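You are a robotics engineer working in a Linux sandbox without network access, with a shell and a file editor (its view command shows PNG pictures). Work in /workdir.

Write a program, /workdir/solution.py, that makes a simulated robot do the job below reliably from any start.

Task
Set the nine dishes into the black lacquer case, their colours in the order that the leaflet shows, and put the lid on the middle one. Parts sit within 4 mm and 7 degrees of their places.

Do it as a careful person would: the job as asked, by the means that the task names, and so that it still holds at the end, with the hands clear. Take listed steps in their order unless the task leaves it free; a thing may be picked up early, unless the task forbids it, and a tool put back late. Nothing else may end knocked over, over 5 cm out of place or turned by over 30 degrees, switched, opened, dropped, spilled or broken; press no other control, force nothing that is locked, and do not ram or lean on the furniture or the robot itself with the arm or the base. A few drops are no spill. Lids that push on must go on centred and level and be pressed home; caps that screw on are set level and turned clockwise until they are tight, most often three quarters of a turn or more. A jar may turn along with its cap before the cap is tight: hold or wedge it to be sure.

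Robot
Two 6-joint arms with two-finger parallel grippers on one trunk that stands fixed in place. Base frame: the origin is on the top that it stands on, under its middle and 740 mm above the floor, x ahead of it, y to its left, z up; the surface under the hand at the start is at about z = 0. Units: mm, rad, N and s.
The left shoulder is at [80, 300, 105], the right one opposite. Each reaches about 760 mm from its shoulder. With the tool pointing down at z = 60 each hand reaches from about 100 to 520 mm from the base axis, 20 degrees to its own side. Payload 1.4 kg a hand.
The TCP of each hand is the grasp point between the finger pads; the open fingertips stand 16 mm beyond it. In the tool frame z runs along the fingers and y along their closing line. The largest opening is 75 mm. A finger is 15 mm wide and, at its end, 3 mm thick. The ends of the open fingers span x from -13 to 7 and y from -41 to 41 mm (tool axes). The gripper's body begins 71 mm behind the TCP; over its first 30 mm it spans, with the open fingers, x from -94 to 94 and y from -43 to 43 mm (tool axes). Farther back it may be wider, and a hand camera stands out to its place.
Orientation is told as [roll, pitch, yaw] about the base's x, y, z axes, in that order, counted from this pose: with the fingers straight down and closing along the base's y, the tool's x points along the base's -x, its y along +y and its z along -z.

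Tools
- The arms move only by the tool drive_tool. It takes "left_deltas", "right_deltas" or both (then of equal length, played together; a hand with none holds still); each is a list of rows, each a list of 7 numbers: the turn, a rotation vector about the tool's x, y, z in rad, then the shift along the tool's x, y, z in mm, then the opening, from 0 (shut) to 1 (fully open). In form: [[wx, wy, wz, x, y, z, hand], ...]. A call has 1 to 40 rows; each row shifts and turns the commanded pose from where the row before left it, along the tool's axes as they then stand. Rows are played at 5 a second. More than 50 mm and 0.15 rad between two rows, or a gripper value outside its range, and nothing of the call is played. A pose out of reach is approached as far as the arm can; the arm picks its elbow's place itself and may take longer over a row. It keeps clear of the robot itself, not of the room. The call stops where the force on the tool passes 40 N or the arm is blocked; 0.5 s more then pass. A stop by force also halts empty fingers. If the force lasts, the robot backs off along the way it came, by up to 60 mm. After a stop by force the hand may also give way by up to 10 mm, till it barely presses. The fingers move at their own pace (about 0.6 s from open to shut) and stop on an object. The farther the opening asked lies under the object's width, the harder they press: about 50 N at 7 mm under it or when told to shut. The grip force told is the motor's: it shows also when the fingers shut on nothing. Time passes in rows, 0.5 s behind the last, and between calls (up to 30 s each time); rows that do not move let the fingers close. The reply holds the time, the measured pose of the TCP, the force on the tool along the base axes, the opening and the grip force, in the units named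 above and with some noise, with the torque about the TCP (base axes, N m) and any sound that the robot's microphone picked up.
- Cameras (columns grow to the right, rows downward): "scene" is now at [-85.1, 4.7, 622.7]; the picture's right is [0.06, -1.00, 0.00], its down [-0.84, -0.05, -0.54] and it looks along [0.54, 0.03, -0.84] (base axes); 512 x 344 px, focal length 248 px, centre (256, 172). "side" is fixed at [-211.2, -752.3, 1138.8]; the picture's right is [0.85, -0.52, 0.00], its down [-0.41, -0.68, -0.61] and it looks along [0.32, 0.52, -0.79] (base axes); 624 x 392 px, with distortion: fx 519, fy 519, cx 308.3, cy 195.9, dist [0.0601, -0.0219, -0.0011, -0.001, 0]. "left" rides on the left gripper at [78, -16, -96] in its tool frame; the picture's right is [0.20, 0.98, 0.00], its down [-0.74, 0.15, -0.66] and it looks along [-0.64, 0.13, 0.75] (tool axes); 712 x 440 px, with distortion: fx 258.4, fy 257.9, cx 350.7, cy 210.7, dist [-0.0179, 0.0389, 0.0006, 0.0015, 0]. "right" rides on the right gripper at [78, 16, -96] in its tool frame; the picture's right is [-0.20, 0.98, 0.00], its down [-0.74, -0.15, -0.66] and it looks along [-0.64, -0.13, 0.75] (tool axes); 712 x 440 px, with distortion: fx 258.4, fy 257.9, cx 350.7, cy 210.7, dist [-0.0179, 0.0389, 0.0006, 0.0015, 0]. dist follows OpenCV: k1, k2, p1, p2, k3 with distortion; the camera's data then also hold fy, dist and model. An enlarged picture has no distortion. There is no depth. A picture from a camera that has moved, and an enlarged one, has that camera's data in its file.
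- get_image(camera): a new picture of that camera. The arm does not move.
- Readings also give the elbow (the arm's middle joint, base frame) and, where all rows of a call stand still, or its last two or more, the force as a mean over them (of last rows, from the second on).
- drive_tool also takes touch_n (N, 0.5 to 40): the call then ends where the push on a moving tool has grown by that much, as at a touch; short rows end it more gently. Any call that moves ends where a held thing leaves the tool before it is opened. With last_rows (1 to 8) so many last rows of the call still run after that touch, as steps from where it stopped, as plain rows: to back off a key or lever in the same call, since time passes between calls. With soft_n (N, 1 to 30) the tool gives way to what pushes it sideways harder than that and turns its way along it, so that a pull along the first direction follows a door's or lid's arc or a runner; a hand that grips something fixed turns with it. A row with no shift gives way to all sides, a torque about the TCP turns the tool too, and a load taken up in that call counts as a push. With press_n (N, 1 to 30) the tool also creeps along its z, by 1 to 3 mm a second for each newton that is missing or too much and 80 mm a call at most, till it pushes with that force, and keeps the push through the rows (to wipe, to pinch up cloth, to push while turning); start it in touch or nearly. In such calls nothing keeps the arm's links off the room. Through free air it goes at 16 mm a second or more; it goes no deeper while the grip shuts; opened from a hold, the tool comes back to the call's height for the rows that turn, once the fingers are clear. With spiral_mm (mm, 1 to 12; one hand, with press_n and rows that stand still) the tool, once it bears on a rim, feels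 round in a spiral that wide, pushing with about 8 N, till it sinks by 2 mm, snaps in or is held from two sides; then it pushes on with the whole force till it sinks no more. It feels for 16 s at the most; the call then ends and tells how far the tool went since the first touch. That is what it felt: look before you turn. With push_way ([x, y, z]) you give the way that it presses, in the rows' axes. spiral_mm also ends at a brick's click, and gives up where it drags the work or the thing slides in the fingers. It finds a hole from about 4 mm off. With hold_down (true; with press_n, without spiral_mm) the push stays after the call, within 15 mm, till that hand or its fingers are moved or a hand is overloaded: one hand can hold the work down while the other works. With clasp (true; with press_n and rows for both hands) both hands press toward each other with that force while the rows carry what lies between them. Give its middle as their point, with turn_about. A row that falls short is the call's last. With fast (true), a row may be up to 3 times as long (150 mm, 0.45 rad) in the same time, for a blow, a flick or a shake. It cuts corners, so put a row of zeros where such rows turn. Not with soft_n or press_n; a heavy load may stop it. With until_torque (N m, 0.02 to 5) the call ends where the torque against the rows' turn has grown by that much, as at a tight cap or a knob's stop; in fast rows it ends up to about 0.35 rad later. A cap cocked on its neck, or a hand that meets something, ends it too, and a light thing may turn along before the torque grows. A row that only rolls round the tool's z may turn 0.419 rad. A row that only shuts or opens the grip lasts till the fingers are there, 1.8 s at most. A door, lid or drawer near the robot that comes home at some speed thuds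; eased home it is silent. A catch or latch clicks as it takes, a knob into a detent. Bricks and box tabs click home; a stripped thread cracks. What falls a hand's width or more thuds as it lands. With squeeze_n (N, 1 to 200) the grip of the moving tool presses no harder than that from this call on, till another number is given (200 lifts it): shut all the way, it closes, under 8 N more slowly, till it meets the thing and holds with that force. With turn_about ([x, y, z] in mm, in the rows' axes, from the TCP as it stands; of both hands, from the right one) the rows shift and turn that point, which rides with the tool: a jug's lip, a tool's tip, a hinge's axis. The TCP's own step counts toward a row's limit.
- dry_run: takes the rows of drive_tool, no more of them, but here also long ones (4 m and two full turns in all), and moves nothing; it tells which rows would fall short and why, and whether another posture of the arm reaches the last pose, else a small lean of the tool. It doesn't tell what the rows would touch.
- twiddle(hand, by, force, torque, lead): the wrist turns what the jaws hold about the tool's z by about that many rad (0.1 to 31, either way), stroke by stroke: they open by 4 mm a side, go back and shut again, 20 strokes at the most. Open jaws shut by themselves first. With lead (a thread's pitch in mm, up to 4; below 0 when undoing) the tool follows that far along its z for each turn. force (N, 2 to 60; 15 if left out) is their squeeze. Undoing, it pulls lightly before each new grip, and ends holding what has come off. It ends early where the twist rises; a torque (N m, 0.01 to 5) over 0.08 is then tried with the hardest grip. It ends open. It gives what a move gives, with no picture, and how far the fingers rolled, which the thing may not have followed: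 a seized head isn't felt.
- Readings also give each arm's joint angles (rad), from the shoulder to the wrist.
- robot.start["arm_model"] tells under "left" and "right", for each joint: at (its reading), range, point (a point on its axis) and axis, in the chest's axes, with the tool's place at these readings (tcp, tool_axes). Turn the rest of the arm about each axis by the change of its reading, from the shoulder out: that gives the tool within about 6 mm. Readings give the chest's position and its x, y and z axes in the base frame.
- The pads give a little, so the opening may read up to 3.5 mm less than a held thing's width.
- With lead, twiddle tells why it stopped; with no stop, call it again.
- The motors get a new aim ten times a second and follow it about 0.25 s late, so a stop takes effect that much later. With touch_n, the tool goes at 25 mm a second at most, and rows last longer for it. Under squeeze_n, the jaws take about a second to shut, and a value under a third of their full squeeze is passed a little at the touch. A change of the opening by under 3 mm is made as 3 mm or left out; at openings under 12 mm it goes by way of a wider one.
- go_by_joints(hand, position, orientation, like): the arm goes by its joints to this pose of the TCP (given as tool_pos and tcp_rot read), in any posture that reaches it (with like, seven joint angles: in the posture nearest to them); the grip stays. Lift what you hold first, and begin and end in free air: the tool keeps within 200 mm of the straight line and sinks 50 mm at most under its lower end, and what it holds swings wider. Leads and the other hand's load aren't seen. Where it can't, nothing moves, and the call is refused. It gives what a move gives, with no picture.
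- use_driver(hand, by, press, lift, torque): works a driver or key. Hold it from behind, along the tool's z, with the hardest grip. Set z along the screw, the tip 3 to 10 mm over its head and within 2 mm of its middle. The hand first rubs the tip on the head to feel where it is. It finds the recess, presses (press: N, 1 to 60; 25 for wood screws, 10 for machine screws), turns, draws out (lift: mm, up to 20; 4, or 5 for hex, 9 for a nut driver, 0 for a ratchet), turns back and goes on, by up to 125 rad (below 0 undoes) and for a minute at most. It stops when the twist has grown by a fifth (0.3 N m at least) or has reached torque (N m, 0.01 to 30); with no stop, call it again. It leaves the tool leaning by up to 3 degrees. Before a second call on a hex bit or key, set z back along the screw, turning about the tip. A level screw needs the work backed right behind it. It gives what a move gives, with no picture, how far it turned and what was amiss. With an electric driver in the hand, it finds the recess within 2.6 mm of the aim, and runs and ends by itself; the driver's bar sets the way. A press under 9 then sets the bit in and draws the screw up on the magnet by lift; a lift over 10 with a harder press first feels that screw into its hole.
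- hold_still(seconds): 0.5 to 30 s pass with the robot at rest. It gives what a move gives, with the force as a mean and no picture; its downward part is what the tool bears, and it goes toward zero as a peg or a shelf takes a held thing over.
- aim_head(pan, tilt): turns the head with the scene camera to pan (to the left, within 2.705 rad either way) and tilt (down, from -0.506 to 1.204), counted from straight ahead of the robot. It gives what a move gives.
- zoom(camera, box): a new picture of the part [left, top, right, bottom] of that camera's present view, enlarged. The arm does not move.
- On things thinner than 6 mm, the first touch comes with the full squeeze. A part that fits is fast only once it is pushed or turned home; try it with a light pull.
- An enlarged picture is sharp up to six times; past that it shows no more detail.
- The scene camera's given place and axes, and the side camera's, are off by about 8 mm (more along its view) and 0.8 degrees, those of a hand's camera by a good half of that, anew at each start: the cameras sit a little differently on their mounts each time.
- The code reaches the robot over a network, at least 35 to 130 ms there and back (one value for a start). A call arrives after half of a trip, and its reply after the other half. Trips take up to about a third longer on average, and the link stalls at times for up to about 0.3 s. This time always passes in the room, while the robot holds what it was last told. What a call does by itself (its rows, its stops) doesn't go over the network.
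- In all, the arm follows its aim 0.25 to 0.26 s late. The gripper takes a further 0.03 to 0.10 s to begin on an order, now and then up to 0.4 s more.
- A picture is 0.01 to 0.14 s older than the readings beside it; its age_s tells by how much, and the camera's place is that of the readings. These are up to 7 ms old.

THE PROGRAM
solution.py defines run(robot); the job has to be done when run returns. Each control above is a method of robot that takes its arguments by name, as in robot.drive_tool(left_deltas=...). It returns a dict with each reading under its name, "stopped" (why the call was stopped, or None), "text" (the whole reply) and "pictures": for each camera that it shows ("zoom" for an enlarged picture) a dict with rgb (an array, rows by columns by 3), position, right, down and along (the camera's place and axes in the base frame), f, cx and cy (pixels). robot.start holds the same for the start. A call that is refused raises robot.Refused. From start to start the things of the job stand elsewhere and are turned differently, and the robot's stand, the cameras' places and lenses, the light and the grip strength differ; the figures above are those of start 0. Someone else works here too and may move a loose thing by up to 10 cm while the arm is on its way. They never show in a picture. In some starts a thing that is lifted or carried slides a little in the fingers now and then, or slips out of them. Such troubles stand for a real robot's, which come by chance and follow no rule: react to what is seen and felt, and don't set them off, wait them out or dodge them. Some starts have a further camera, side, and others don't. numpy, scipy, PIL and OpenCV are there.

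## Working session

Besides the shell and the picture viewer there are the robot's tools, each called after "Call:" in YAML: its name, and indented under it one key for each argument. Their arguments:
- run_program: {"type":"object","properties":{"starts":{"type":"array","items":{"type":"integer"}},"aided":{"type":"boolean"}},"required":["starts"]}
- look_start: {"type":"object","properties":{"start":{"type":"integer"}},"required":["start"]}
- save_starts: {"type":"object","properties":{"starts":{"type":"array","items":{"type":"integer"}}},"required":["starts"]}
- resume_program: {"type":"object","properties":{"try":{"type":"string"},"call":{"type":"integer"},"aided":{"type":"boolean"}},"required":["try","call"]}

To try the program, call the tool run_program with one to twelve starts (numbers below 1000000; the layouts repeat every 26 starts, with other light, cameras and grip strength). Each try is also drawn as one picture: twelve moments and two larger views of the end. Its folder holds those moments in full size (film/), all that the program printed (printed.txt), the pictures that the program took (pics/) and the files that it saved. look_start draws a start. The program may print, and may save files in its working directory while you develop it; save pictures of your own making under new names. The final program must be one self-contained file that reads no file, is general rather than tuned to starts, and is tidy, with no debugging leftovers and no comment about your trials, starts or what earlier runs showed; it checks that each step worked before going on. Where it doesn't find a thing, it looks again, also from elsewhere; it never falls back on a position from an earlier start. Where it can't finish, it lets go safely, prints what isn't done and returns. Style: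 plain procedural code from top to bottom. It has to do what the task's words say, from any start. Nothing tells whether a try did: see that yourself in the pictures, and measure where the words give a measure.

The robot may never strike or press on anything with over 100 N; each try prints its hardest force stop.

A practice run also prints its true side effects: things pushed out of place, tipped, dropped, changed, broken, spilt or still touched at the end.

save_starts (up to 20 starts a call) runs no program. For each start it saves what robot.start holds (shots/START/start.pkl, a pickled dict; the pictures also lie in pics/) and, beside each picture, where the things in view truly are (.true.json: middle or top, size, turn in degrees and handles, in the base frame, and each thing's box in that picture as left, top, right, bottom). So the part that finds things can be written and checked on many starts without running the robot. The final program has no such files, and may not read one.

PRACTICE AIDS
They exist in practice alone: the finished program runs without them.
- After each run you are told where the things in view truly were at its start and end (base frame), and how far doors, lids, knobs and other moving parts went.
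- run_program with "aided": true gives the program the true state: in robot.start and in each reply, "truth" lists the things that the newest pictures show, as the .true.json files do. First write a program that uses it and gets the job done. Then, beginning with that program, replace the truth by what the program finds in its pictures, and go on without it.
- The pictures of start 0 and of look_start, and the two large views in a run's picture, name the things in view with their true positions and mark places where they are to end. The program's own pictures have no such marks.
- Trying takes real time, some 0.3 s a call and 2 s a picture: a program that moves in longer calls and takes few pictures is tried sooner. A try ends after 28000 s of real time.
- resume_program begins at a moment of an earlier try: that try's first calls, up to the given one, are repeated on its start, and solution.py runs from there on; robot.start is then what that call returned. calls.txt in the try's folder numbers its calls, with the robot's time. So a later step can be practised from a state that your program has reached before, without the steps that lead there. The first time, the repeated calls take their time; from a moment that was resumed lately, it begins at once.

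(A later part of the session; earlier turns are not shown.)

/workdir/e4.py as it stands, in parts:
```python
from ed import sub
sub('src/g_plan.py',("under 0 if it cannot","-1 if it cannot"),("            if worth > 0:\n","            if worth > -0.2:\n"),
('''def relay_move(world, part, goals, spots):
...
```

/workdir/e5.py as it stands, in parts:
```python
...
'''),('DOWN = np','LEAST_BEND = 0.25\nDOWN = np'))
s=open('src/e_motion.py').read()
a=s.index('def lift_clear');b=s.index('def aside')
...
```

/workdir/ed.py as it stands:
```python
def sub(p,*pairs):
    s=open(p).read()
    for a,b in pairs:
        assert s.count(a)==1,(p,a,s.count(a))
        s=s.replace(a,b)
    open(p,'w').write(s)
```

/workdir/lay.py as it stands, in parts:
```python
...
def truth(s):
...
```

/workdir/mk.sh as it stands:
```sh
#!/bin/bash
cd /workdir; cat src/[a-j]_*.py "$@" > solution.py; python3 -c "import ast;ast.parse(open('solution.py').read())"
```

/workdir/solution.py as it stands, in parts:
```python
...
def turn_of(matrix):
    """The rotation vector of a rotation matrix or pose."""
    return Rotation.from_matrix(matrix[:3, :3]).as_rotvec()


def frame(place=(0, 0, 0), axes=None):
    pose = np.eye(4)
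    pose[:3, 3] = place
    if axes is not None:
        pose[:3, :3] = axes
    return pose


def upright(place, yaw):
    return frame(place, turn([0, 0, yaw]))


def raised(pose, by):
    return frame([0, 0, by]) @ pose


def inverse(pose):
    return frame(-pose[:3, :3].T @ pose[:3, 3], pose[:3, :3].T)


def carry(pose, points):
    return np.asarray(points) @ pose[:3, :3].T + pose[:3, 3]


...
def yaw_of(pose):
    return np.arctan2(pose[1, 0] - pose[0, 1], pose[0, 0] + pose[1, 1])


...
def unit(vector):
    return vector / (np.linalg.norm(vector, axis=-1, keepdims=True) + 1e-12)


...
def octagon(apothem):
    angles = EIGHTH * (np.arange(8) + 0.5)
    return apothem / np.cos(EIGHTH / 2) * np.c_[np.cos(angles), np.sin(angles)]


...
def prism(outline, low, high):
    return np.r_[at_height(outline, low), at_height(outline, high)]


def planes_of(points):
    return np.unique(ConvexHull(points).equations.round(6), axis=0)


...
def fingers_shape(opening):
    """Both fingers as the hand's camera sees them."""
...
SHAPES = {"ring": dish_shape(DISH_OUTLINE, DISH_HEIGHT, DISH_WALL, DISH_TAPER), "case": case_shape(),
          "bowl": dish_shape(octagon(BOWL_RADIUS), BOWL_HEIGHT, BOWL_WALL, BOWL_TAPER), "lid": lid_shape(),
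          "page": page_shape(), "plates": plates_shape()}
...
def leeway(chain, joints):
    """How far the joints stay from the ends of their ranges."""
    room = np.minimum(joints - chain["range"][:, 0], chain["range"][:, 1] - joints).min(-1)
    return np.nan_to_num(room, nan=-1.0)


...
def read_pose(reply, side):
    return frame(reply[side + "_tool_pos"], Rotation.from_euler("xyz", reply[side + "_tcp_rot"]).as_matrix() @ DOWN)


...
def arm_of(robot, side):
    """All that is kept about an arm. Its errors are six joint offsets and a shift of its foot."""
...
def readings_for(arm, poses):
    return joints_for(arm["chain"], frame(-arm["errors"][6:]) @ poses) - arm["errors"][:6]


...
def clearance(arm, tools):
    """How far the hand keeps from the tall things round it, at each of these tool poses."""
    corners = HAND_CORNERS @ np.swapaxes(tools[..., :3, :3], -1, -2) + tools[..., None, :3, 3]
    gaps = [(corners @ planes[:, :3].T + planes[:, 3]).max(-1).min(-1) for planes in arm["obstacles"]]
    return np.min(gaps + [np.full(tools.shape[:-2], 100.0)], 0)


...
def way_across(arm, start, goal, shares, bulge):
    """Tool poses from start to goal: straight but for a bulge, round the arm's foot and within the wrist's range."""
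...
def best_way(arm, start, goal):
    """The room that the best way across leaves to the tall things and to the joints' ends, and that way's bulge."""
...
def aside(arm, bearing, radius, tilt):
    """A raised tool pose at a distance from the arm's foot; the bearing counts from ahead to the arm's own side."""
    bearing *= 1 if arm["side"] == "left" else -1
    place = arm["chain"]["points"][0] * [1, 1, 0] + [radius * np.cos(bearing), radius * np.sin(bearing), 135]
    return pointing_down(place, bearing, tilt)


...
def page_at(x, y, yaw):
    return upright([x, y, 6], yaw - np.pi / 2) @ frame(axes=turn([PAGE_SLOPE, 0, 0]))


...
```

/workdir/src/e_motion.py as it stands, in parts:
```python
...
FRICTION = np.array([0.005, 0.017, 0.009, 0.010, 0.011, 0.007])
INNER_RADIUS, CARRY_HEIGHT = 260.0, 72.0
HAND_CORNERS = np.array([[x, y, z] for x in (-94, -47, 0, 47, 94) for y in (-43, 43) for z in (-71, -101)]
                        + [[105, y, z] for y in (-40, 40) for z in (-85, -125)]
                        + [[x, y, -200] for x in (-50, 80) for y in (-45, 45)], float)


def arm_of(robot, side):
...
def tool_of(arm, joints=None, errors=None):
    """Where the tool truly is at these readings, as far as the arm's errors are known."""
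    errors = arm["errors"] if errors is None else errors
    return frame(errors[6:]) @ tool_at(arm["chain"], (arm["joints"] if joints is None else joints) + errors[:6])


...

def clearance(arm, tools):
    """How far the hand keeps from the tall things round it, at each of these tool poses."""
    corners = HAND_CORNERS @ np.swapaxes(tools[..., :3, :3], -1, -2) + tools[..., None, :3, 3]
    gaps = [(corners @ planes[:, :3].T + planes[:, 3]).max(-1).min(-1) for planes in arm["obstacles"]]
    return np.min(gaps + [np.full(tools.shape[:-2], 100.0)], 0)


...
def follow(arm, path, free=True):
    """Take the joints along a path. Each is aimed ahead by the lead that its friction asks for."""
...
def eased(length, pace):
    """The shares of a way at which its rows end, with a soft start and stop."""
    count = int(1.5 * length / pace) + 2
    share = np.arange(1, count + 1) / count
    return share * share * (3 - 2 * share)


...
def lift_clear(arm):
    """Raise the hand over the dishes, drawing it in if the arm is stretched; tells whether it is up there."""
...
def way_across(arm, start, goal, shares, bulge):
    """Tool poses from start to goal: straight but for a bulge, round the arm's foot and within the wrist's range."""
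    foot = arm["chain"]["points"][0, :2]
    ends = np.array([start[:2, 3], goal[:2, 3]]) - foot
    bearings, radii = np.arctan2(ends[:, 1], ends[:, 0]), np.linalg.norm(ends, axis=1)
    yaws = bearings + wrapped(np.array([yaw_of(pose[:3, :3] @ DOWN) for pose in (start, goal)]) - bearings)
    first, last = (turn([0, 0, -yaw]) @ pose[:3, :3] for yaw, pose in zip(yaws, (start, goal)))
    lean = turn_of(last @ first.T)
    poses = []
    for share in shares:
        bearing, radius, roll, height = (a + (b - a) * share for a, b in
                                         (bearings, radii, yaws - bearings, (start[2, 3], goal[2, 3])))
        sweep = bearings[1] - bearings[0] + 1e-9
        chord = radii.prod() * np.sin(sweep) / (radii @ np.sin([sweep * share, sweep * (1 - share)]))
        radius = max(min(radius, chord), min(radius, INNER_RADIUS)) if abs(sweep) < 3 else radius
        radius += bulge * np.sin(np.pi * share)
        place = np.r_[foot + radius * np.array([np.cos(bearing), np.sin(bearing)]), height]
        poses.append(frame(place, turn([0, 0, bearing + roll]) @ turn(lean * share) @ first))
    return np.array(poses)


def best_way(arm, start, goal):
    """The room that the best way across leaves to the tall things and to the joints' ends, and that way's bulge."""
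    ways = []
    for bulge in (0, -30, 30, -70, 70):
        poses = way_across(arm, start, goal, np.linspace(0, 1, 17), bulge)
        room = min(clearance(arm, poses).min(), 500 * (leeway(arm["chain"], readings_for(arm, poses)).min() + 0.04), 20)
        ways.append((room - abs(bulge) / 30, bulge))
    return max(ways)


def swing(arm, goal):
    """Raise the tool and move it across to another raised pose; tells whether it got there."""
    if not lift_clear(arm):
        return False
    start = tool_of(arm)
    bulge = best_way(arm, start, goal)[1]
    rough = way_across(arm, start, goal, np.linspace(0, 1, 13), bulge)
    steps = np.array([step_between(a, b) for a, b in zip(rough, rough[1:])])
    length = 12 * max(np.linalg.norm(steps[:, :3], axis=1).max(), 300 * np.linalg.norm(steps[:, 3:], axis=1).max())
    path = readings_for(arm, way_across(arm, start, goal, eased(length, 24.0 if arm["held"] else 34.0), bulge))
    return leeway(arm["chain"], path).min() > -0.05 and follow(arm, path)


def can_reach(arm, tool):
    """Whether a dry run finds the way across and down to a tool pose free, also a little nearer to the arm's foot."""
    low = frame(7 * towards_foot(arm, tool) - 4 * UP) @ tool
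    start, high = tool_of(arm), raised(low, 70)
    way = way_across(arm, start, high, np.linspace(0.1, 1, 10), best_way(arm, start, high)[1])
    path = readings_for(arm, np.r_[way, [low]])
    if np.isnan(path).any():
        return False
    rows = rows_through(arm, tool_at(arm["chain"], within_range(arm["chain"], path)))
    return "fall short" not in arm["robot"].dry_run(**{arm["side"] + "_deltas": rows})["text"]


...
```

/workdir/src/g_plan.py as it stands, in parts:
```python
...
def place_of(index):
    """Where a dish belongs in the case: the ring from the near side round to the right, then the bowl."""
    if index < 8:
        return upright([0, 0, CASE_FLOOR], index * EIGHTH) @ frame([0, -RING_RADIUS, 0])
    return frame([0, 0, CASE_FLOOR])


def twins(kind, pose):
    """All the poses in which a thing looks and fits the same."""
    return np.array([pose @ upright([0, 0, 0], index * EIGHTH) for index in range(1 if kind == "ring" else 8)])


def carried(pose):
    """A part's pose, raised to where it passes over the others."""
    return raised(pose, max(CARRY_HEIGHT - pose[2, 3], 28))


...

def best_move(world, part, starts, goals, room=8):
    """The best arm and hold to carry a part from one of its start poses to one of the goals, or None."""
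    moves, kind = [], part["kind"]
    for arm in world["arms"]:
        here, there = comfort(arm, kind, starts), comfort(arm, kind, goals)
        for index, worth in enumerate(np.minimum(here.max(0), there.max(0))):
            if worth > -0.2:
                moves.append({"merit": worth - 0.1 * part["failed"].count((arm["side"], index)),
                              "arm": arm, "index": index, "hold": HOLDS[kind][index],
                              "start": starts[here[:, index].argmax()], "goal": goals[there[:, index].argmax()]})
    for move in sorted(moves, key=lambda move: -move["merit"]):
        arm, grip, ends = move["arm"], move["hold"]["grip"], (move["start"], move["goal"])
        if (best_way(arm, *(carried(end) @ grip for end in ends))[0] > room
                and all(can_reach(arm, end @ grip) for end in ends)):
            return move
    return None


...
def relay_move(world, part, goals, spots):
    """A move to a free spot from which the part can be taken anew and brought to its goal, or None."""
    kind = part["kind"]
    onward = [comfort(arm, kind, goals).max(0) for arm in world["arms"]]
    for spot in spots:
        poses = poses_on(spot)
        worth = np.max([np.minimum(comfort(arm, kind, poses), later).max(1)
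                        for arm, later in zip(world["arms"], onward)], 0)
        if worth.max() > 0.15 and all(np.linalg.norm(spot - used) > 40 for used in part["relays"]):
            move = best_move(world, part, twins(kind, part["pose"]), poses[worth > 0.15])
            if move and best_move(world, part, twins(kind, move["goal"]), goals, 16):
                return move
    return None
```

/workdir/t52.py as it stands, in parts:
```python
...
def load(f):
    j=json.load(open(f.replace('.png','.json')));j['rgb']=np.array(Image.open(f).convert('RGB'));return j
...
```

Call:
resume_program:
  try: "023_start211"
  call: 69

```text
start 211: the program ran to its end; ended at 135 s after 3 calls; force stops 0; side effects: none; picture: runs/024_start211/film.png
truly, at the start (base frame, mm): lacquer case middle [269.0, 8.0, 9.0], turned -90.0 degrees; carrot dish middle [218.0, -185.0, 26.0], turned -96.0 degrees; cucumber dish middle [220.0, 202.0, 26.0], turned -85.0 degrees; egg yolk dish middle [191.0, 487.0, 24.0], turned 166.0 degrees; beef dish middle [218.0, -295.0, 26.0], turned 86.0 degrees; egg white dish middle [337.0, -333.0, 26.0], turned 107.0 degrees; pepper dish middle [225.0, 312.0, 26.0], turned 92.0 degrees; mushroom dish middle [197.0, -442.0, 26.0], turned 83.0 degrees; radish dish middle [379.0, 385.0, 26.0], turned -48.0 degrees; wheat wrap dish middle [338.0, 200.0, 32.0], turned -171.0 degrees; inlaid lid middle [323.0, -205.0, 24.0], turned -102.0 degrees; dish board middle [272.0, 310.0, 4.0], turned -93.0 degrees; dish board middle [265.0, -295.0, 4.0], turned -90.0 degrees; nine dishes leaflet middle [524.0, 35.0, 133.0], turned -95.0 degrees
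truly, at the end (base frame, mm): lacquer case middle [269.0, 8.0, 9.0], turned -90.0 degrees; carrot dish middle [196.0, 8.0, 24.0], turned -89.0 degrees; cucumber dish middle [216.0, 197.0, 26.0], turned -84.0 degrees; egg yolk dish middle [191.0, 487.0, 24.0], turned 166.0 degrees; beef dish middle [218.0, -295.0, 26.0], turned 86.0 degrees; egg white dish middle [337.0, -333.0, 26.0], turned 107.0 degrees; pepper dish middle [225.0, 312.0, 26.0], turned 92.0 degrees; mushroom dish middle [197.0, -442.0, 26.0], turned 83.0 degrees; radish dish middle [379.0, 385.0, 26.0], turned -48.0 degrees; wheat wrap dish middle [338.0, 200.0, 32.0], turned -171.0 degrees; inlaid lid middle [323.0, -205.0, 24.0], turned -102.0 degrees; dish board middle [265.0, -295.0, 4.0], turned -90.0 degrees; nine dishes leaflet middle [524.0, 35.0, 133.0], turned -95.0 degrees
stopped None
text clock: 134.2
left_tool_pos: [-53.1, 636.8, 139.9]
left_tcp_rot: [-0.031, -0.337, 1.915]
left_contact_force: [0.6, -0.8, -0.1]
left_wrist_torque: [-0.01, 0.01, -0.01]
left_opening: 74.6
left_grasp_force: 0.1
left_joint angles: [-1.909, 0.175, 0.0, 1.573, 1.058, 1.541, 0.005]
left_elbow: [37.9, 362.0, 364.9]
right_tool_pos: [436.9, -324.8, 113.1]
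right_tcp_rot: [0.037, -0.381, 0.175]
right_contact_force: [-4.4, 1.0, -2.4]
right_wrist_torque: [-0.06, -0.03, 0.0]
right_opening: 75.0
right_grasp_force: 0.0
right_joint angles: [-0.096, 0.234, 0.0, 1.613, 0.937, 1.436, -0.253]
right_elbow: [140.7, -308.0, 362.1]
right joints allow a turn about the tool's z of: [2.443, -1.745]
chest position: [-0.1, 0.0, 104.9]
chest axes: [[1.0, 0.0, 0.0], [0.0, 1.0, 0.0], [0.0, 0.0, 1.0]]
head pan, tilt: [0.002, 0.922]
clock 134.2
right_tool_pos [436.9, -324.8, 113.1]
right_tcp_rot [0.037, -0.381, 0.175]
right_contact_force [-4.4, 1.0, -2.4]
right_wrist_torque [-0.06, -0.03, 0.0]
right_opening 75.0
right_grasp_force 0.0
right_joint angles [-0.096, 0.234, 0.0, 1.613, 0.937, 1.436, -0.253]
right_elbow [140.7, -308.0, 362.1]
page [401.  48.  17.]
```

Call:
resume_program:
  try: "023_start211"
  call: 70

```text
start 211: the program ran to its end; ended at 142 s after 3 calls; force stops 0; side effects: none; picture: runs/025_start211/film.png
truly, at the start (base frame, mm): lacquer case middle [269.0, 8.0, 9.0], turned -90.0 degrees; carrot dish middle [218.0, -185.0, 26.0], turned -96.0 degrees; cucumber dish middle [220.0, 202.0, 26.0], turned -85.0 degrees; egg yolk dish middle [191.0, 487.0, 24.0], turned 166.0 degrees; beef dish middle [218.0, -295.0, 26.0], turned 86.0 degrees; egg white dish middle [337.0, -333.0, 26.0], turned 107.0 degrees; pepper dish middle [225.0, 312.0, 26.0], turned 92.0 degrees; mushroom dish middle [197.0, -442.0, 26.0], turned 83.0 degrees; radish dish middle [379.0, 385.0, 26.0], turned -48.0 degrees; wheat wrap dish middle [338.0, 200.0, 32.0], turned -171.0 degrees; inlaid lid middle [323.0, -205.0, 24.0], turned -102.0 degrees; dish board middle [272.0, 310.0, 4.0], turned -93.0 degrees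; dish board middle [265.0, -295.0, 4.0], turned -90.0 degrees; nine dishes leaflet middle [524.0, 35.0, 133.0], turned -95.0 degrees
truly, at the end (base frame, mm): lacquer case middle [269.0, 8.0, 9.0], turned -90.0 degrees; carrot dish middle [195.0, 8.0, 24.0], turned -89.0 degrees; cucumber dish middle [216.0, 197.0, 26.0], turned -84.0 degrees; egg yolk dish middle [191.0, 487.0, 24.0], turned 166.0 degrees; beef dish middle [218.0, -295.0, 26.0], turned 86.0 degrees; egg white dish middle [337.0, -333.0, 26.0], turned 107.0 degrees; pepper dish middle [225.0, 312.0, 26.0], turned 92.0 degrees; mushroom dish middle [197.0, -442.0, 26.0], turned 83.0 degrees; radish dish middle [379.0, 385.0, 26.0], turned -48.0 degrees; wheat wrap dish middle [338.0, 200.0, 32.0], turned -171.0 degrees; inlaid lid middle [323.0, -205.0, 24.0], turned -102.0 degrees; dish board middle [272.0, 310.0, 4.0], turned -93.0 degrees; nine dishes leaflet middle [506.0, 217.0, 133.0], turned -98.0 degrees
stopped None
text clock: 141.4
left_tool_pos: [-53.3, 636.8, 140.0]
left_tcp_rot: [-0.031, -0.337, 1.916]
left_contact_force: [0.8, -1.2, -0.3]
left_wrist_torque: [-0.01, 0.01, -0.01]
left_opening: 74.6
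left_grasp_force: 0.1
left_joint angles: [-1.909, 0.175, 0.0, 1.573, 1.058, 1.541, 0.005]
left_elbow: [37.9, 362.0, 364.9]
right_tool_pos: [210.2, 196.0, 106.4]
right_tcp_rot: [0.012, -0.461, 1.716]
right_contact_force: [-0.2, -2.5, -1.1]
right_wrist_torque: [0.0, -0.02, 0.01]
right_opening: 75.0
right_grasp_force: 0.0
right_joint angles: [1.243, 0.822, 0.0, 0.757, 1.154, 1.356, -0.431]
right_elbow: [128.7, -98.0, 285.1]
right joints allow a turn about the tool's z of: [2.618, -1.571]
chest position: [-0.1, 0.0, 104.9]
chest axes: [[1.0, 0.0, 0.0], [0.0, 1.0, 0.0], [0.0, 0.0, 1.0]]
head pan, tilt: [0.002, 0.922]
clock 141.4
right_tool_pos [210.2, 196.0, 106.4]
right_tcp_rot [0.012, -0.461, 1.716]
right_contact_force [-0.2, -2.5, -1.1]
right_wrist_torque [0.0, -0.02, 0.01]
right_opening 75.0
right_grasp_force 0.0
right_joint angles [1.243, 0.822, 0.0, 0.757, 1.154, 1.356, -0.431]
right_elbow [128.7, -98.0, 285.1]
page [388. 234.  14.]
```

```bash
cd /workdir && cp final_v2.py solution.py && ls shots | head -40 | tr '\n' ' ' && cat > t53.py <<'E'
import pickle,numpy as np
import final_v2 as S
from types import SimpleNamespace
st=pickle.load(open('shots/3/start.pkl','rb'))
rob=SimpleNamespace(start=st)
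arm=S.arm_of(rob,'right');other=S.arm_of(rob,'left')
page=S.page_at(398,48,np.radians(-5))
corners=S.carry(page,S.SHAPES['page']['hull'])
leaf=S.planes_of(np.r_[corners,corners[:2]+S.LEAFLET_DEPTH*S.unit(page[:3,1]*[1,1,0])])
feet=(S.octagon(45)+[30,0],S.octagon(55)+other['chain']['points'][0,:2])
obs=[leaf]+[S.planes_of(S.prism(f,0,400)) for f in feet]
start=S.aside(arm,1.9,350,.3)
goal=S.read_pose({'right_tool_pos':[210.2,196,106.4],'right_tcp_rot':[.012,-.461,1.716]},'right')
np.set_printoptions(linewidth=200,suppress=True)
arm['obstacles']=obs
print('best',S.best_way(arm,start,goal))
for bulge in (0,-30,30,-70,70):
    for n in (17,129):
        poses=S.way_across(arm,start,goal,np.linspace(0,1,n),bulge)
        out=[]
        for o in obs:
            arm['obstacles']=[o];out.append(round(S.clearance(arm,poses).min()))
        print(bulge,n,out,'leeway',S.leeway(arm['chain'],S.readings_for(arm,poses)).min().round(3))
    poses=S.way_across(arm,start,goal,np.linspace(0,1,17),bulge)
    print(poses[:,:2,3].round().T)
E
python3 t53.py
```

```text
0 1 10 11 12 13 14 15 16 17 18 19 2 20 21 22 23 24 25 26 27 28 29 3 30 31 4 5 6 7 8 9 best (np.float64(-3.1115121997771857), -70)
0 17 [-22, 100, 58] leeway 0.272
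0 129 [-22, 100, 58] leeway 0.272
[[ -53.   13.   85.  160.  236.  308.  373.  429.  473.  502.  513.  507.  482.  438.  377.  300.  210.]
 [-631. -657. -670. -668. -650. -617. -569. -507. -433. -350. -261. -170.  -79.    6.   83.  147.  196.]]
-30 17 [-10, 100, 58] leeway 0.272
-30 129 [-17, 100, 58] leeway 0.272
[[ -53.   14.   84.  156.  226.  292.  352.  404.  444.  472.  486.  483.  463.  425.  370.  297.  210.]
 [-631. -652. -659. -652. -632. -598. -551. -493. -424. -347. -264. -177.  -89.   -4.   74.  142.  196.]]
30 17 [-25, 100, 58] leeway 0.272
30 129 [-29, 100, 58] leeway 0.272
[[ -53.   12.   86.  165.  245.  323.  394.  455.  502.  531.  541.  531.  500.  451.  384.  303.  210.]
 [-631. -663. -682. -684. -669. -637. -587. -521. -442. -354. -259. -163.  -69.   17.   92.  152.  196.]]
-70 17 [-1, 100, 58] leeway 0.272
-70 129 [-15, 100, 58] leeway 0.272
[[ -53.   15.   83.  150.  213.  272.  324.  370.  406.  433.  449.  451.  438.  408.  360.  294.  210.]
 [-631. -644. -643. -631. -606. -571. -527. -473. -412. -343. -267. -186. -102.  -18.   62.  135.  196.]]
70 17 [-32, 100, 58] leeway -0.134
70 129 [-32, 100, 58] leeway -0.134
[[ -53.   11.   87.  170.  258.  344.  422.  489.  540.  570.  578.  563.  526.  468.  394.  307.  210.]
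 [-631. -671. -697. -706. -695. -663. -611. -540. -455. -358. -256. -153.  -56.   31.  104.  159.  196.]]
```

```bash
cd /workdir && ls *.py | tr '\n' ' '; echo; grep -l "best_move" t*.py | tr '\n' ' '; echo; cat devlog2.py; ls shots/3 shots/3/pics 2>/dev/null; cat chk.py
```

```text
bundle.py bundle2.py cal.py cal2.py chk.py dev.py devlog.py devlog2.py diag.py e1.py e2.py e3.py e4.py e5.py e6.py ed.py exp2.py exp3.py exp4.py exp5.py exp6.py exp7.py exp8.py final_v1.py final_v2.py fing.py force.py geo.py kin.py lay.py mkD.py mont.py mv.py plotlay.py pv.py show.py solution.py t1.py t10.py t11.py t12.py t13.py t14.py t15.py t16.py t17.py t18.py t19.py t2.py t20.py t21.py t22.py t23.py t24.py t25.py t26.py t27.py t28.py t29.py t3.py t30.py t31.py t32.py t33.py t34.py t35.py t36.py t37.py t38.py t39.py t4.py t40.py t41.py t42.py t43.py t44.py t45.py t5.py t50.py t51.py t52.py t53.py t6.py t7.py t8.py t9.py v.py 
t12.py t34.py 

import pickle,time
LOG=[];NOTES=[];MOVES=[];STATE={'truth':None,'clock':0,'w':None};OUT=[]
NAMES=['carrot dish','cucumber dish','egg yolk dish','beef dish','egg white dish','pepper dish','mushroom dish','radish dish','wheat wrap dish','inlaid lid']
def tp(t): return upright([*t['centre'][:2],t['centre'][2]-t['size'][2]/2],np.radians(t['yaw']))
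def say(*a): OUT.append(f"{STATE['clock']:.0f} L{len(LOG)} "+' '.join(str(np.round(np.asarray(x,float),2).tolist()) if isinstance(x,(np.ndarray,float,np.floating)) else str(x) for x in a))
def TT(): return {x['name']:x for x in STATE['truth'] or []}
def true_rel(i):
    t=TT();name=NAMES[i]
    if name not in t or 'lacquer case' not in t: return ''
    s=step_between(tp(t['lacquer case'])@raised(place_of(i),41*(i==9)),tp(t[name]))
    return f"T {s[:3].round(1).tolist()} tilt {t[name]['tilt']} yaw {np.degrees(wrapped(s[5],EIGHTH)):.0f}"
_locate=locate
def locate(view,shape,prior,spread):
    r=_locate(view,shape,prior,spread)
    LOG.append(dict(pic=view.get('pic'),pose=view['pose'],blocks=view['blocks'],shape=next((k for k,s in SHAPES.items() if s is shape),shape),prior=prior,spread=spread,r=r,note=len(NOTES),truth=STATE['truth']))
    return r
_view_of=view_of
def view_of(picture,pose=None): return _view_of(picture,pose)|{'pic':picture}
_follow=follow
def follow(arm,path,free=True):
    q0=arm['joints'];r=_follow(arm,path,free)
    MOVES.append(dict(side=arm['side'],q0=q0,path=path,q=arm['joints'],aim=arm['aim'],free=free,ok=r,held=bool(arm['held']),lead=arm['lead'].copy(),note=len(NOTES),opening=arm['opening']))
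    if not r: say('STOPPED',arm['side'],tool_of(arm)[:3,3])
    return r
def wrap(name,f):
    g=globals()[name]
    def h(*a,**k):
        r=g(*a,**k);f(r,*a,**k);return r
    globals()[name]=h
def terr(p):
    t=TT().get(NAMES[p['index']]);return '' if t is None else (p['pose']-tp(t))[:3,3].round().tolist()
wrap('glide',lambda r,arm,*a,**k: r or say('  glide FAILED'))
wrap('swing',lambda r,arm,*a,**k: r or say('  swing FAILED'))
wrap('can_reach',lambda r,arm,t: r or say('  dry REJECT',arm['side'],t[:3,3],crowding(arm,t),STATE.get('dry')))
wrap('regain_aim',lambda r,arm:say('  regain',arm['side'],arm['adrift']))
wrap('calibrate_camera',lambda r,arm:say('calib',arm['side'],LOG[-1]['r'][1]))
wrap('find_all_parts',lambda r,w:say('all',r and np.array([t['quality'] for v in r.values() for t in v])))
wrap('get_ready',lambda r,w:say('ready',r,[terr(p) for p in w['parts']]))
wrap('find_case',lambda r,w:say('case',r is not None,w['case'][:3,3],np.degrees(yaw_of(w['case'])),LOG[-1]['r'][1]))
wrap('find_part',lambda r,w,p:say('find',NAMES[p['index']],r,p['pose'][:3,3],terr(p)))
wrap('best_move',lambda r,w,p,*a:say(' move',r and (r['arm']['side'],r['index'],round(float(r['merit']),2))))
wrap('take',lambda r,w,a,p,pose,g:say(' take',r if r else 'FAILED',a['opening'],*((step_between(g['grip'],a['grip'])*[1,1,1,57,57,57],) if r else ())))
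def _held(r,a,v):
    if not r: say('  held LOST',a['opening'],LOG[-2]['r'][1],LOG[-1]['r'][1])
    elif LOG[-1]['r'][1]>LOG[-2]['r'][1]+.15: say('  SLID',step_between(LOG[-1]['prior'],LOG[-1]['r'][0])*[1,1,1,57,57,57],LOG[-2]['r'][1],LOG[-1]['r'][1])
wrap('look_at_held',_held)
def _look(r,w,a,c,s):
    if r is None: say('  look FAILED');return
    p=a['held'];now=inverse(r)@tool_of(a)@inverse(a['grip']);pl=min(twins(p['kind'],place_for(w,p)),key=lambda t:np.abs(t-now)[:3,:3].sum())
    say('   at',(step_between(pl,now)*[1,1,1,57,57,57]).round(1),round(corner_miss(p['kind'],now,pl),1),'q',LOG[-3]['r'][1],LOG[-2]['r'][1],true_rel(p['index']))
wrap('look_into_case',_look)
_set_in=set_in
def set_in(w,a,place):
    p=a['held'];r=_set_in(w,a,place)
    say(' left',NAMES[p['index']],'FAILED' if r is None else (step_between(place,r)*[1,1,1,57,57,57]).round(1),true_rel(p['index']));return r
wrap('sits_well',lambda r,p,pose,place,l: r or say('  NOT WELL',step_between(place,pose)*[1,1,1,57,57,57],l))
wrap('lower_onto',lambda r,a,pose:say(' lowered',r,pose[:3,3],tool_of(a)[:3,3]))
wrap('free_spots',lambda r,w,p:say(' spots',len(r)))
wrap('put_aside',lambda r,w,m:say(' PUT ASIDE'))
_cs=check_seats
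def check_seats(w,v):
    STATE['w']=w;b=[p['seat'] is not None for p in w['parts']];_cs(w,v)
    for p,x in zip(w['parts'],b):
        if x and p['seat'] is None: say('SEAT DROPPED',NAMES[p['index']],true_rel(p['index']))
class Spy:
    def __init__(s,r): s.r=r;s.start=r.start;s.Refused=r.Refused;STATE['truth']=r.start.get('truth')
    def __getattr__(s,n):
        def f(**k):
            x=getattr(s.r,n)(**k);STATE['clock']=x.get('clock',STATE['clock'])
            if x.get('pictures') and 'truth' in x: STATE['truth']=list((TT()|{t['name']:t for t in x['truth']}).values())
            if n=='dry_run': STATE['dry']=x['text'][:130]
            if 'out of reach' in x['text']: say('SHORT',[l for l in x['text'].split('\n') if 'out of reach' in l])
            if x.get('stopped'): say('STOP',n,x['stopped'])
            if 'ound' in x['text'] or 'heard' in x['text']: say('SOUND',[l for l in x['text'].split('\n') if 'ound' in l or 'heard' in l])
            return x
        return f
_run=run
def run(robot):
    robot=Spy(robot)
    try:
        _run(robot);robot.get_image(camera='scene')
        for i in range(10): say('END',NAMES[i],true_rel(i))
    finally:
        open('log.txt','w').write('\n'.join(OUT)+'\n');pickle.dump(dict(log=LOG,notes=NOTES,moves=MOVES),open('log.pkl','wb'))
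shots/3:
pics
start.pkl

shots/3/pics:
000_left.json
000_left.png
000_left.true.json
000_right.json
000_right.png
000_right.true.json
000_scene.json
000_scene.png
000_scene.true.json
000_side.json
000_side.png
000_side.true.json
import numpy as np
def check(name,rows):
    cx,cy,cyaw=rows[0];out=[];worst=0;wy=0
    for i,(x,y,z,yaw) in enumerate(rows[1:]):
        a=np.radians(cyaw+45*i)
        gx,gy=(cx+74*np.sin(a),cy-74*np.cos(a)) if i<8 else (cx,cy)
        gz=[24]*8+[30,63]
        d=np.linalg.norm([x-gx,y-gy,z-gz[i]]);p=360 if i<8 else 45
        dy=(yaw-cyaw-45*i+p/2)%p-p/2
        out.append(f'{d:.1f}');worst=max(worst,d);wy=max(wy,abs(dy))
    print(name,' '.join(out),'| worst',round(worst,1),'mm',wy,'deg')
def parse(txt):
    for line in txt.strip().split('\n'):
        name,rest=line.split(':');check(name,[tuple(map(float,r.split())) for r in rest.split(';')])
```

```bash
cd /workdir && f=$(grep -l "best_move" t*.py | sort -V | tail -2); for g in $f; do echo "== $g"; cat $g; done; cat force.py
```

```text
== t12.py
from dev import *
from lay import truth
NAMES=['carrot dish','cucumber dish','egg yolk dish','beef dish','egg white dish','pepper dish','mushroom dish','radish dish','wheat wrap dish','inlaid lid']
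class R: pass
for s in range(17,26):
    T=truth(s);r=R();r.start=pickle.load(open(f'shots/{s}/start.pkl','rb'))
    arms=[arm_of(r,x) for x in('left','right')]
    lf=true_pose(T['nine dishes leaflet'])
    tent=planes_of(carry(lf,np.array([[x,y,z] for x in(-210,210) for y,z in((-96,0),(96,0),(0,265))])))
    post=planes_of(np.r_[at_height(octagon(45)+[30,0],0),at_height(octagon(45)+[0,0],400)])
    for a,sg in zip(arms,(1,-1)):
        a['errors'][5]=-.06
        a['obstacles']=[tent,post,planes_of(prism(octagon(55)+[60,-300*sg],0,300))]
    world=dict(arms=arms);case=true_pose(T['lacquer case']);out=[]
    for i,n in enumerate(NAMES):
        if n not in T: continue
        k=kind_of(n);part=dict(kind=k,pose=true_pose(T[n]),failed=[])
        m=best_move(world,part,twins(k,part['pose']),twins(k,case@place_of(i)))
        if m is None:
            c=max(comfort(a,k,twins(k,part['pose'])).max() for a in arms);d=max(comfort(a,k,twins(k,case@place_of(i))).max() for a in arms)
            out.append('R' if min(c,d)>0 else f'NONE{c:.1f},{d:.1f}');continue
        a=m['arm'];sg=1 if a['side']=='left' else -1
        park=pointing_down([60+330*np.cos(1.3),sg*(300+330*np.sin(1.3)),130],sg*1.3,.3)
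        A=raised(m['start']@m['grip'],64);B=raised(m['goal']@m['grip'],66 if i<9 else 30);cl=[];lw=[]
        for p,q in((park,A),(A,B),(B,park)):
            w=way_across(a,p,q,np.linspace(0,1,21));cl.append(clearance(a,w).min());lw.append(leeway(a['chain'],readings_for(a,w)).min())
        out.append(f"{a['side'][0]}{m['index']//2}"+(f"(c{np.round(cl).tolist()})" if min(cl)<20 else '')+(f"(l{np.round(lw,2).tolist()})" if min(lw)<0.02 else ''))
    print(s,' '.join(out))
== t34.py
import os;os.environ['OMP_NUM_THREADS']='1';os.environ['OPENBLAS_NUM_THREADS']='1'
from dev import *
import dev
from lay import truth
from multiprocessing import Pool
NAMES=['carrot dish','cucumber dish','egg yolk dish','beef dish','egg white dish','pepper dish','mushroom dish','radish dish','wheat wrap dish','inlaid lid']
class R: pass
def one(s):
    T=truth(s);r=R();r.start=pickle.load(open(f'shots/{s}/start.pkl','rb'))
    r.dry_run=lambda **k:{'text':'ok'}
    arms=[arm_of(r,x) for x in('left','right')]
    lf=true_pose(T['nine dishes leaflet']) if 'nine dishes leaflet' in T else upright([540,50,0],0)
    tent=planes_of(carry(lf,np.array([[x,y,z] for x in(-210,210) for y,z in((-96,0),(96,0),(54,265))])))
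    for a,o in zip(arms,arms[::-1]):
        a['obstacles']=[tent]+[planes_of(prism(f,0,400)) for f in (octagon(45)+[30,0],octagon(55)+o['chain']['points'][0,:2])]
    case=true_pose(T['lacquer case']);out=[]
    parts=[dict(kind=kind_of(n),pose=true_pose(T[n]),failed=[],relays=[],seat=None) for n in NAMES]
    world=dict(arms=arms,case=case,parts=parts,leaflet=tent);w=view_of(r.start['pictures']['scene']);dev.scene_view=lambda world:w
    for i,part in enumerate(parts):
        k=part['kind'];goals=twins(k,case@place_of(i));t0=time.time()
        m=best_move(world,part,twins(k,part['pose']),goals);tag=''
        if m is None:
            sp=free_spots(world,part);m=relay_move(world,part,goals,sp);tag=f'R({len(sp)},{time.time()-t0:.0f}s,{m and m["goal"][:2,3].tolist()})'
        part['seat']=place_of(i)
        if m is None: out.append('NONE'+tag);continue
        a=m['arm'];P=aside(a,1.9,350,.3)
        A=raised(m['start']@m['hold']['grip'],60);B=raised(m['goal']@m['hold']['grip'],66 if i<9 else 30);cl=[];lw=[]
        for p,q in((P,A),(A,B),(B,P)):
            best=max(((min(clearance(a,x).min(),20),leeway(a['chain'],readings_for(a,x)).min(),b) for b in (0,-30,30,-70,70) for x in [way_across(a,p,q,np.linspace(0,1,17),b)]),key=lambda z:min(z[0],500*(z[1]+.04))-abs(z[2])/30)
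            if best[0]<15 or best[1]<0 or best[2]: tag+=f"[{best[0]:.0f},{best[1]:.2f},{best[2]}]"
        cr=float(crowding(a,m['start']@m['hold']['grip']));tag+=f'C{cr:.0f}'*(cr>0)
        out.append(f"{a['side'][0]}{'_nw'[m['index']//8].strip('_')}{m['index']%8//2}"+(f"<{m['merit']:.2f}>" if m['merit']<.1 else '')+tag)
    return f"{s} "+' '.join(out)
for x in Pool(2).imap(one,[s for s in range(26) if s!=16]): print(x)
_sw=sits_well
def sits_well(part,pose,place,limit):
    r=_sw(part,pose,place,limit)
    if part['kind'] in('bowl','lid') and limit==ACCEPTED_MISS[part['kind']]:
        say('  FORCED RETAKE');return False
    return r
```

```bash
cd /workdir && rm -rf src_old6 && cp -r src src_old6 && python3 - <<'E'
from ed import sub
sub('src/e_motion.py',
('''INNER_RADIUS, CARRY_HEIGHT = 260.0, 72.0
''','''INNER_RADIUS, CARRY_HEIGHT, BERTH = 260.0, 72.0, 8.0
'''),
('''                        + [[x, y, -200] for x in (-50, 80) for y in (-45, 45)], float)
''','''                        + [[x, y, -200] for x in (-50, 80) for y in (-45, 45)], float)
OPEN_FINGERS = fingers_shape(75)["hull"]
'''),
('''def clearance(arm, tools):
    """How far the hand keeps from the tall things round it, at each of these tool poses."""
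    corners = HAND_CORNERS @ np.swapaxes''','''def outline_of(part=None, grip=None):
    """The corners of the hand, of its open fingers and of a part that it holds, in the tool frame."""
    load = [carry(inverse(grip), SHAPES[part["kind"]]["hull"])] if part else []
    return np.concatenate([HAND_CORNERS, OPEN_FINGERS, *load])


def clearance(arm, tools, outline=HAND_CORNERS):
    """How far the hand keeps from the tall things round it, at each of these tool poses."""
    corners = outline @ np.swapaxes'''),
('''    lean = turn_of(last @ first.T)
''','''    lean = turn_of(last @ first.T)
    sweep = np.clip(abs(bearings[1] - bearings[0]), 1e-6, 2.6)
'''),
('''        sweep = bearings[1] - bearings[0] + 1e-9
''',''),
('''        radius = max(min(radius, chord), min(radius, INNER_RADIUS)) if abs(sweep) < 3 else radius
        radius += bulge * np.sin(np.pi * share)
''','''        radius = min(radius, max(chord, INNER_RADIUS)) + bulge * np.sin(np.pi * share)
'''),
('''def best_way(arm, start, goal):''','''def best_way(arm, start, goal, outline):'''),
('''        poses = way_across(arm, start, goal, np.linspace(0, 1, 17), bulge)
        room = min(clearance(arm, poses).min(), 500 * (leeway(arm["chain"], readings_for(arm, poses)).min() + 0.04), 20)
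''','''        poses = way_across(arm, start, goal, np.linspace(0, 1, 49), bulge)
        play = leeway(arm["chain"], readings_for(arm, poses[::3])).min()
        room = min(clearance(arm, poses, outline).min(), 500 * (play + 0.04), 20)
'''),
('''    """Raise the tool and move it across to another raised pose; tells whether it got there."""
    if not lift_clear(arm):
        return False
    start = tool_of(arm)
    bulge = best_way(arm, start, goal)[1]
''','''    """Raise the tool and move it across to another raised pose, if a way is free; tells whether it got there."""
    if not lift_clear(arm):
        return False
    start, outline = tool_of(arm), outline_of(arm["held"], arm["grip"])
    bulge = best_way(arm, start, goal, outline)[1]
'''),
('''    path = readings_for(arm, way_across(arm, start, goal, eased(length, 24.0 if arm["held"] else 34.0), bulge))
    return leeway(arm["chain"], path).min() > -0.05 and follow(arm, path)
''','''    poses = way_across(arm, start, goal, eased(length, 24.0 if arm["held"] else 34.0), bulge)
    path, gaps = readings_for(arm, poses), clearance(arm, poses, outline)
    free = gaps.min() > min(BERTH, gaps[0]) - 4 and leeway(arm["chain"], path).min() > -0.05
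    return free and follow(arm, path)
'''),
('''    """Whether a dry run finds the way across and down to a tool pose free, also a little nearer to the arm's foot."""''',
 '''    """Whether the way across and down to a tool pose is free, also a little nearer to the arm's foot."""'''),
('''    way = way_across(arm, start, high, np.linspace(0.1, 1, 10), best_way(arm, start, high)[1])
    path = readings_for(arm, np.r_[way, [low]])
    if np.isnan(path).any():
''','''    room, bulge = best_way(arm, start, high, outline_of())
    path = readings_for(arm, np.r_[way_across(arm, start, high, np.linspace(0.1, 1, 10), bulge), [low]])
    if room < BERTH or np.isnan(path).any():
'''))
sub('src/g_plan.py',
('def best_move(world, part, starts, goals, room=8):','def best_move(world, part, starts, goals, room=BERTH):'),
('''best_way(arm, *(carried(end) @ grip for end in ends))[0]''','''best_way(arm, *(carried(end) @ grip for end in ends), outline_of(part, grip))[0]'''),
('goals, 16):','goals, 2 * BERTH):'))
E
./mk.sh && cp solution.py cand.py && cat > t54.py <<'E'
import os,sys;os.environ['OMP_NUM_THREADS']='1';os.environ['OPENBLAS_NUM_THREADS']='1'
import pickle,time,importlib,numpy as np
from types import SimpleNamespace
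from multiprocessing import Pool
from lay import truth
import cand as N
NAMES=['carrot dish','cucumber dish','egg yolk dish','beef dish','egg white dish','pepper dish','mushroom dish','radish dish','wheat wrap dish','inlaid lid']
def tp(t): return N.upright([*t['centre'][:2],t['centre'][2]-t['size'][2]/2],np.radians(t['yaw']))
def dense(pts):
    from scipy.spatial import ConvexHull
    out=[pts]
    for tri in ConvexHull(pts).simplices:
        for a,b in ((0,1),(1,2),(2,0)): out.append(np.linspace(pts[tri[a]],pts[tri[b]],7))
    return np.unique(np.concatenate(out).round(),axis=0)
DENSE=np.concatenate([dense(N.HAND_CORNERS[:20]),dense(N.HAND_CORNERS[20:]),N.OPEN_FINGERS])
def setup(S,s):
    T=truth(s);r=SimpleNamespace(start=pickle.load(open(f'shots/{s}/start.pkl','rb')),dry_run=lambda **k:{'text':'ok'})
    arms=[S.arm_of(r,x) for x in('left','right')]
    lf=tp(T['nine dishes leaflet']) if 'nine dishes leaflet' in T else None
    if lf is None: return None
    c=lf[:3,3];yaw=N.yaw_of(lf)+np.pi/2
    foot=c[:2]-SHIFT*np.array([np.cos(yaw),np.sin(yaw)])
    page=S.page_at(*foot,yaw);corners=S.carry(page,S.SHAPES['page']['hull'])
    tent=S.planes_of(np.r_[corners,corners[:2]+S.LEAFLET_DEPTH*S.unit(page[:3,1]*[1,1,0])])
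    for a,o in zip(arms,arms[::-1]):
        a['obstacles']=[tent]+[S.planes_of(S.prism(f,0,400)) for f in (S.octagon(45)+[30,0],S.octagon(55)+o['chain']['points'][0,:2])]
        a['joints']=S.readings_for(a,S.aside(a,1.9,350,.3));a['sent']=S.tool_of(a)
    kinds=['ring']*8+['bowl','lid']
    parts=[dict(kind=k,pose=tp(T[n]),failed=[],relays=[],seat=None) for n,k in zip(NAMES,kinds) if n in T]
    if len(parts)<10: return None
    return dict(arms=arms,case=tp(T['lacquer case']),parts=parts,leaflet=tent,robot=r)
SHIFT=125
def ways(S,m,part):
    a=m['arm'];g=m['hold']['grip'];P=S.aside(a,1.9,350,.3)
    A0=S.raised(m['start'],max(62-m['start'][2,3],42))@g;A=S.carried(m['start'])@g;B=S.carried(m['goal'])@g
    B0=S.raised(m['goal']@g,max(96-(m['goal']@g)[2,3],m['hold']['hover']+8));res=[]
    for p,q,held in((P,A0,None),(A,B,part),(B0,P,None)):
        o=N.outline_of(held,g)
        b=(S.best_way(a,p,q,o) if S is N else S.best_way(a,p,q))[1]
        w=S.way_across(a,p,q,np.linspace(0,1,101),b)
        res.append(round(float(N.clearance(a,w,np.r_[DENSE,o]).min())))
    return res
def one(s):
    import final_v2 as O
    lines=[]
    for S in (O,N):
        w=setup(S,s)
        if w is None: return f'{s} skipped'
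        out=[];t0=time.time()
        for i,part in enumerate(w['parts']):
            k=part['kind'];goals=S.twins(k,w['case']@S.raised(S.place_of(i),41*(i==9)))
            tags=[]
            for rep in range(3):
                m=S.best_move(w,part,S.twins(k,part['pose']),goals)
                if m is None: tags.append('R');break
                r=ways(S,m,part)
                tags.append((f"{m['arm']['side'][0]}{m['index']}" if rep==0 or min(r)<8 else '')+(str(r).replace(' ','') if min(r)<8 else ''))
                part['failed']+=[(m['arm']['side'],m['index'])]
            out.append('/'.join(tags).rstrip('/'))
        lines.append(f"{s:2d} {'old' if S is O else 'new'} "+' '.join(out)+f' {time.time()-t0:.0f}s')
    return '\n'.join(lines)
if __name__=='__main__':
    for x in Pool(2).imap(one,range(26)): print(x,flush=True)
E
cat lay.py; time python3 t54.py
```

```text
import json,glob,pickle,numpy as np
def truth(s):
    T={}
    for f in glob.glob(f'/workdir/shots/{s}/pics/*.true.json'):
        for t in json.load(open(f))['things']:
            n=t['name']
            if 'board' in n: n+=' L' if t['centre'][1]>0 else ' R'
            T[n]=t
    return T
 0 old r3 l2 l4 r2 R l3 r5 l3 l3 r2 3s
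 0 new r3 l2 l4 r2 R l3 r5 l3 l3 r2 4s
 1 old r3 l4/r7[2,91,100] l12/l14[100,31,2]/l6[100,27,-11] r2 r0 l3 r5 l2 l5 r2 3s
 1 new r3 l4 l12 r2 r0 l3 r5 l2 l5 r2 4s
 2 old r3 l2 R r4 r6 l3 r7 l3 l4 r4 3s
 2 new r3 l2 R r4 r6 l3 r7 l3 l4 r4 4s
 3 old r3 r7[-37,63,67] l2 r2 r2 l3 r5[100,36,-3]/r7[100,16,-21] l2 l3 r2 3s
 3 new r3 r7 l2 r2 r2 l3 r5 l2 l3 r2 4s
 4 old r3 l4 R r2 R l5 r5 l3 l4 r2 3s
 4 new r3 l4 R r2 R l5 r5 l3 l4 r2 3s
 5 old r3 l2 l10 r2 R l3 R l3 l3 r4 2s
 5 new r3 l2 l10 r2 R l3 R l3 l3 r4 3s
 6 old l4 l2 l2/l4[100,32,7] r2 r4 l3 r15[100,22,-8]/r13[100,41,-10]/r15[100,22,-8] l2 l2 r4 3s
 6 new l4 l2 l2 r2 r4 l3 r13 l2 l2 r4 4s
 7 old r3 l2 l10 R r6 l3 R l3 l2 r4 2s
 7 new r3 l2 l10 R r6 l3 R l3 l2 r4 3s
 8 old R l2 l4/l6[100,21,-2] r2 r2 l3 r7[100,48,-12]/r5[100,69,5] l2 l3 r2 3s
 8 new R l2 l4 r2 r2 l3 r7 l2 l3 r2 4s
 9 old R l4 l6 r4 r6 l5 r7 l2 l4 r4 3s
 9 new R l4 l6 r4 r6 l5 r7 l2 l4 r4 4s
10 old r3/l6[-11,78,99] l2 l4 r2 r4 l3 R l2 l4 r4 3s
10 new r3 l2 l4 r2 r4 l3 R l2 l4 r4 4s
11 old r3 l2 l4 r4 r6 l3 r7 l3 l4 r4 3s
11 new r3 l2 l4 r4 r6 l3 r7 l3 l4 r4 4s
12 old r3 l2 l4 r4 r6 l3 r15/r7[100,62,5] l2 l2 r4 3s
12 new r3 l2 l4 r4 r6 l3 r15 l2 l2 r4 4s
13 old R l2 R r2 r4 l3 r7 l3 l3 r4 2s
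13 new R l2 R r2 r4 l3 r7 l3 l3 r4 3s
14 old r3 l4 l4 r2 r4 l3 R l3 l4 r4 3s
14 new r3 l4 l4 r2 r4 l3 R l3 l4 r4 4s
15 old r3 r5[6,67,83]/r7[5,73,90] R r2 r2 l3 r3 l2 l2 r2 3s
15 new r3 r5 R r2 r2 l3 r3 l2 l2 r2 4s
16 skipped
17 old r3 l2 R r4 r6 l3 r15[100,55,0]/r15[100,55,0]/r15[100,55,0] l2 l3 r4 3s
17 new r3 l2 R r4 r6 l3 r15 l2 l3 r4 4s
18 old R l2 l4 r4 r12 l3 r15 l2 l2 r4 3s
18 new R l2 l4 r4 r12 l3 r15 l2 l2 r4 4s
19 old r3 l2 R r4 R l3 r7 l3 l3 r4 2s
19 new r3 l2 R r4 R l3 r7 l3 l3 r4 3s
20 old r19 l4 R r2 r2 l3 r5 l2 l5 r2 3s
20 new r19 l4 R r2 r2 l3 r5 l2 l5 r2 4s
21 old R l2 R r4 r14 R R l2 l2 r4 2s
21 new R l2 R r4 r14 R R l2 l2 r4 3s
22 old r3 l4 R r2 R R r7 l2 l5 r4 2s
22 new r3 l4 R r2 R R r7 l2 l5 r4 3s
23 old r3 l2 l10 r2 r10 l3 r7 l3 l2 r2 3s
23 new r3 l2 l10 r2 r10 l3 r7 l3 l2 r2 4s
24 old R l2 R r2 r4 l3 r7 l2 l2 r4 2s
24 new R l2 R r2 r4 l3 r7 l2 l2 r4 3s
25 old r3 l2 l4 r2 r4 l3 R l3 l2 r4 3s
25 new r3 l2 l4 r2 r4 l3 R l3 l2 r4 4s
real	1m23.634s
user	2m39.081s
sys	0m0.359s
```

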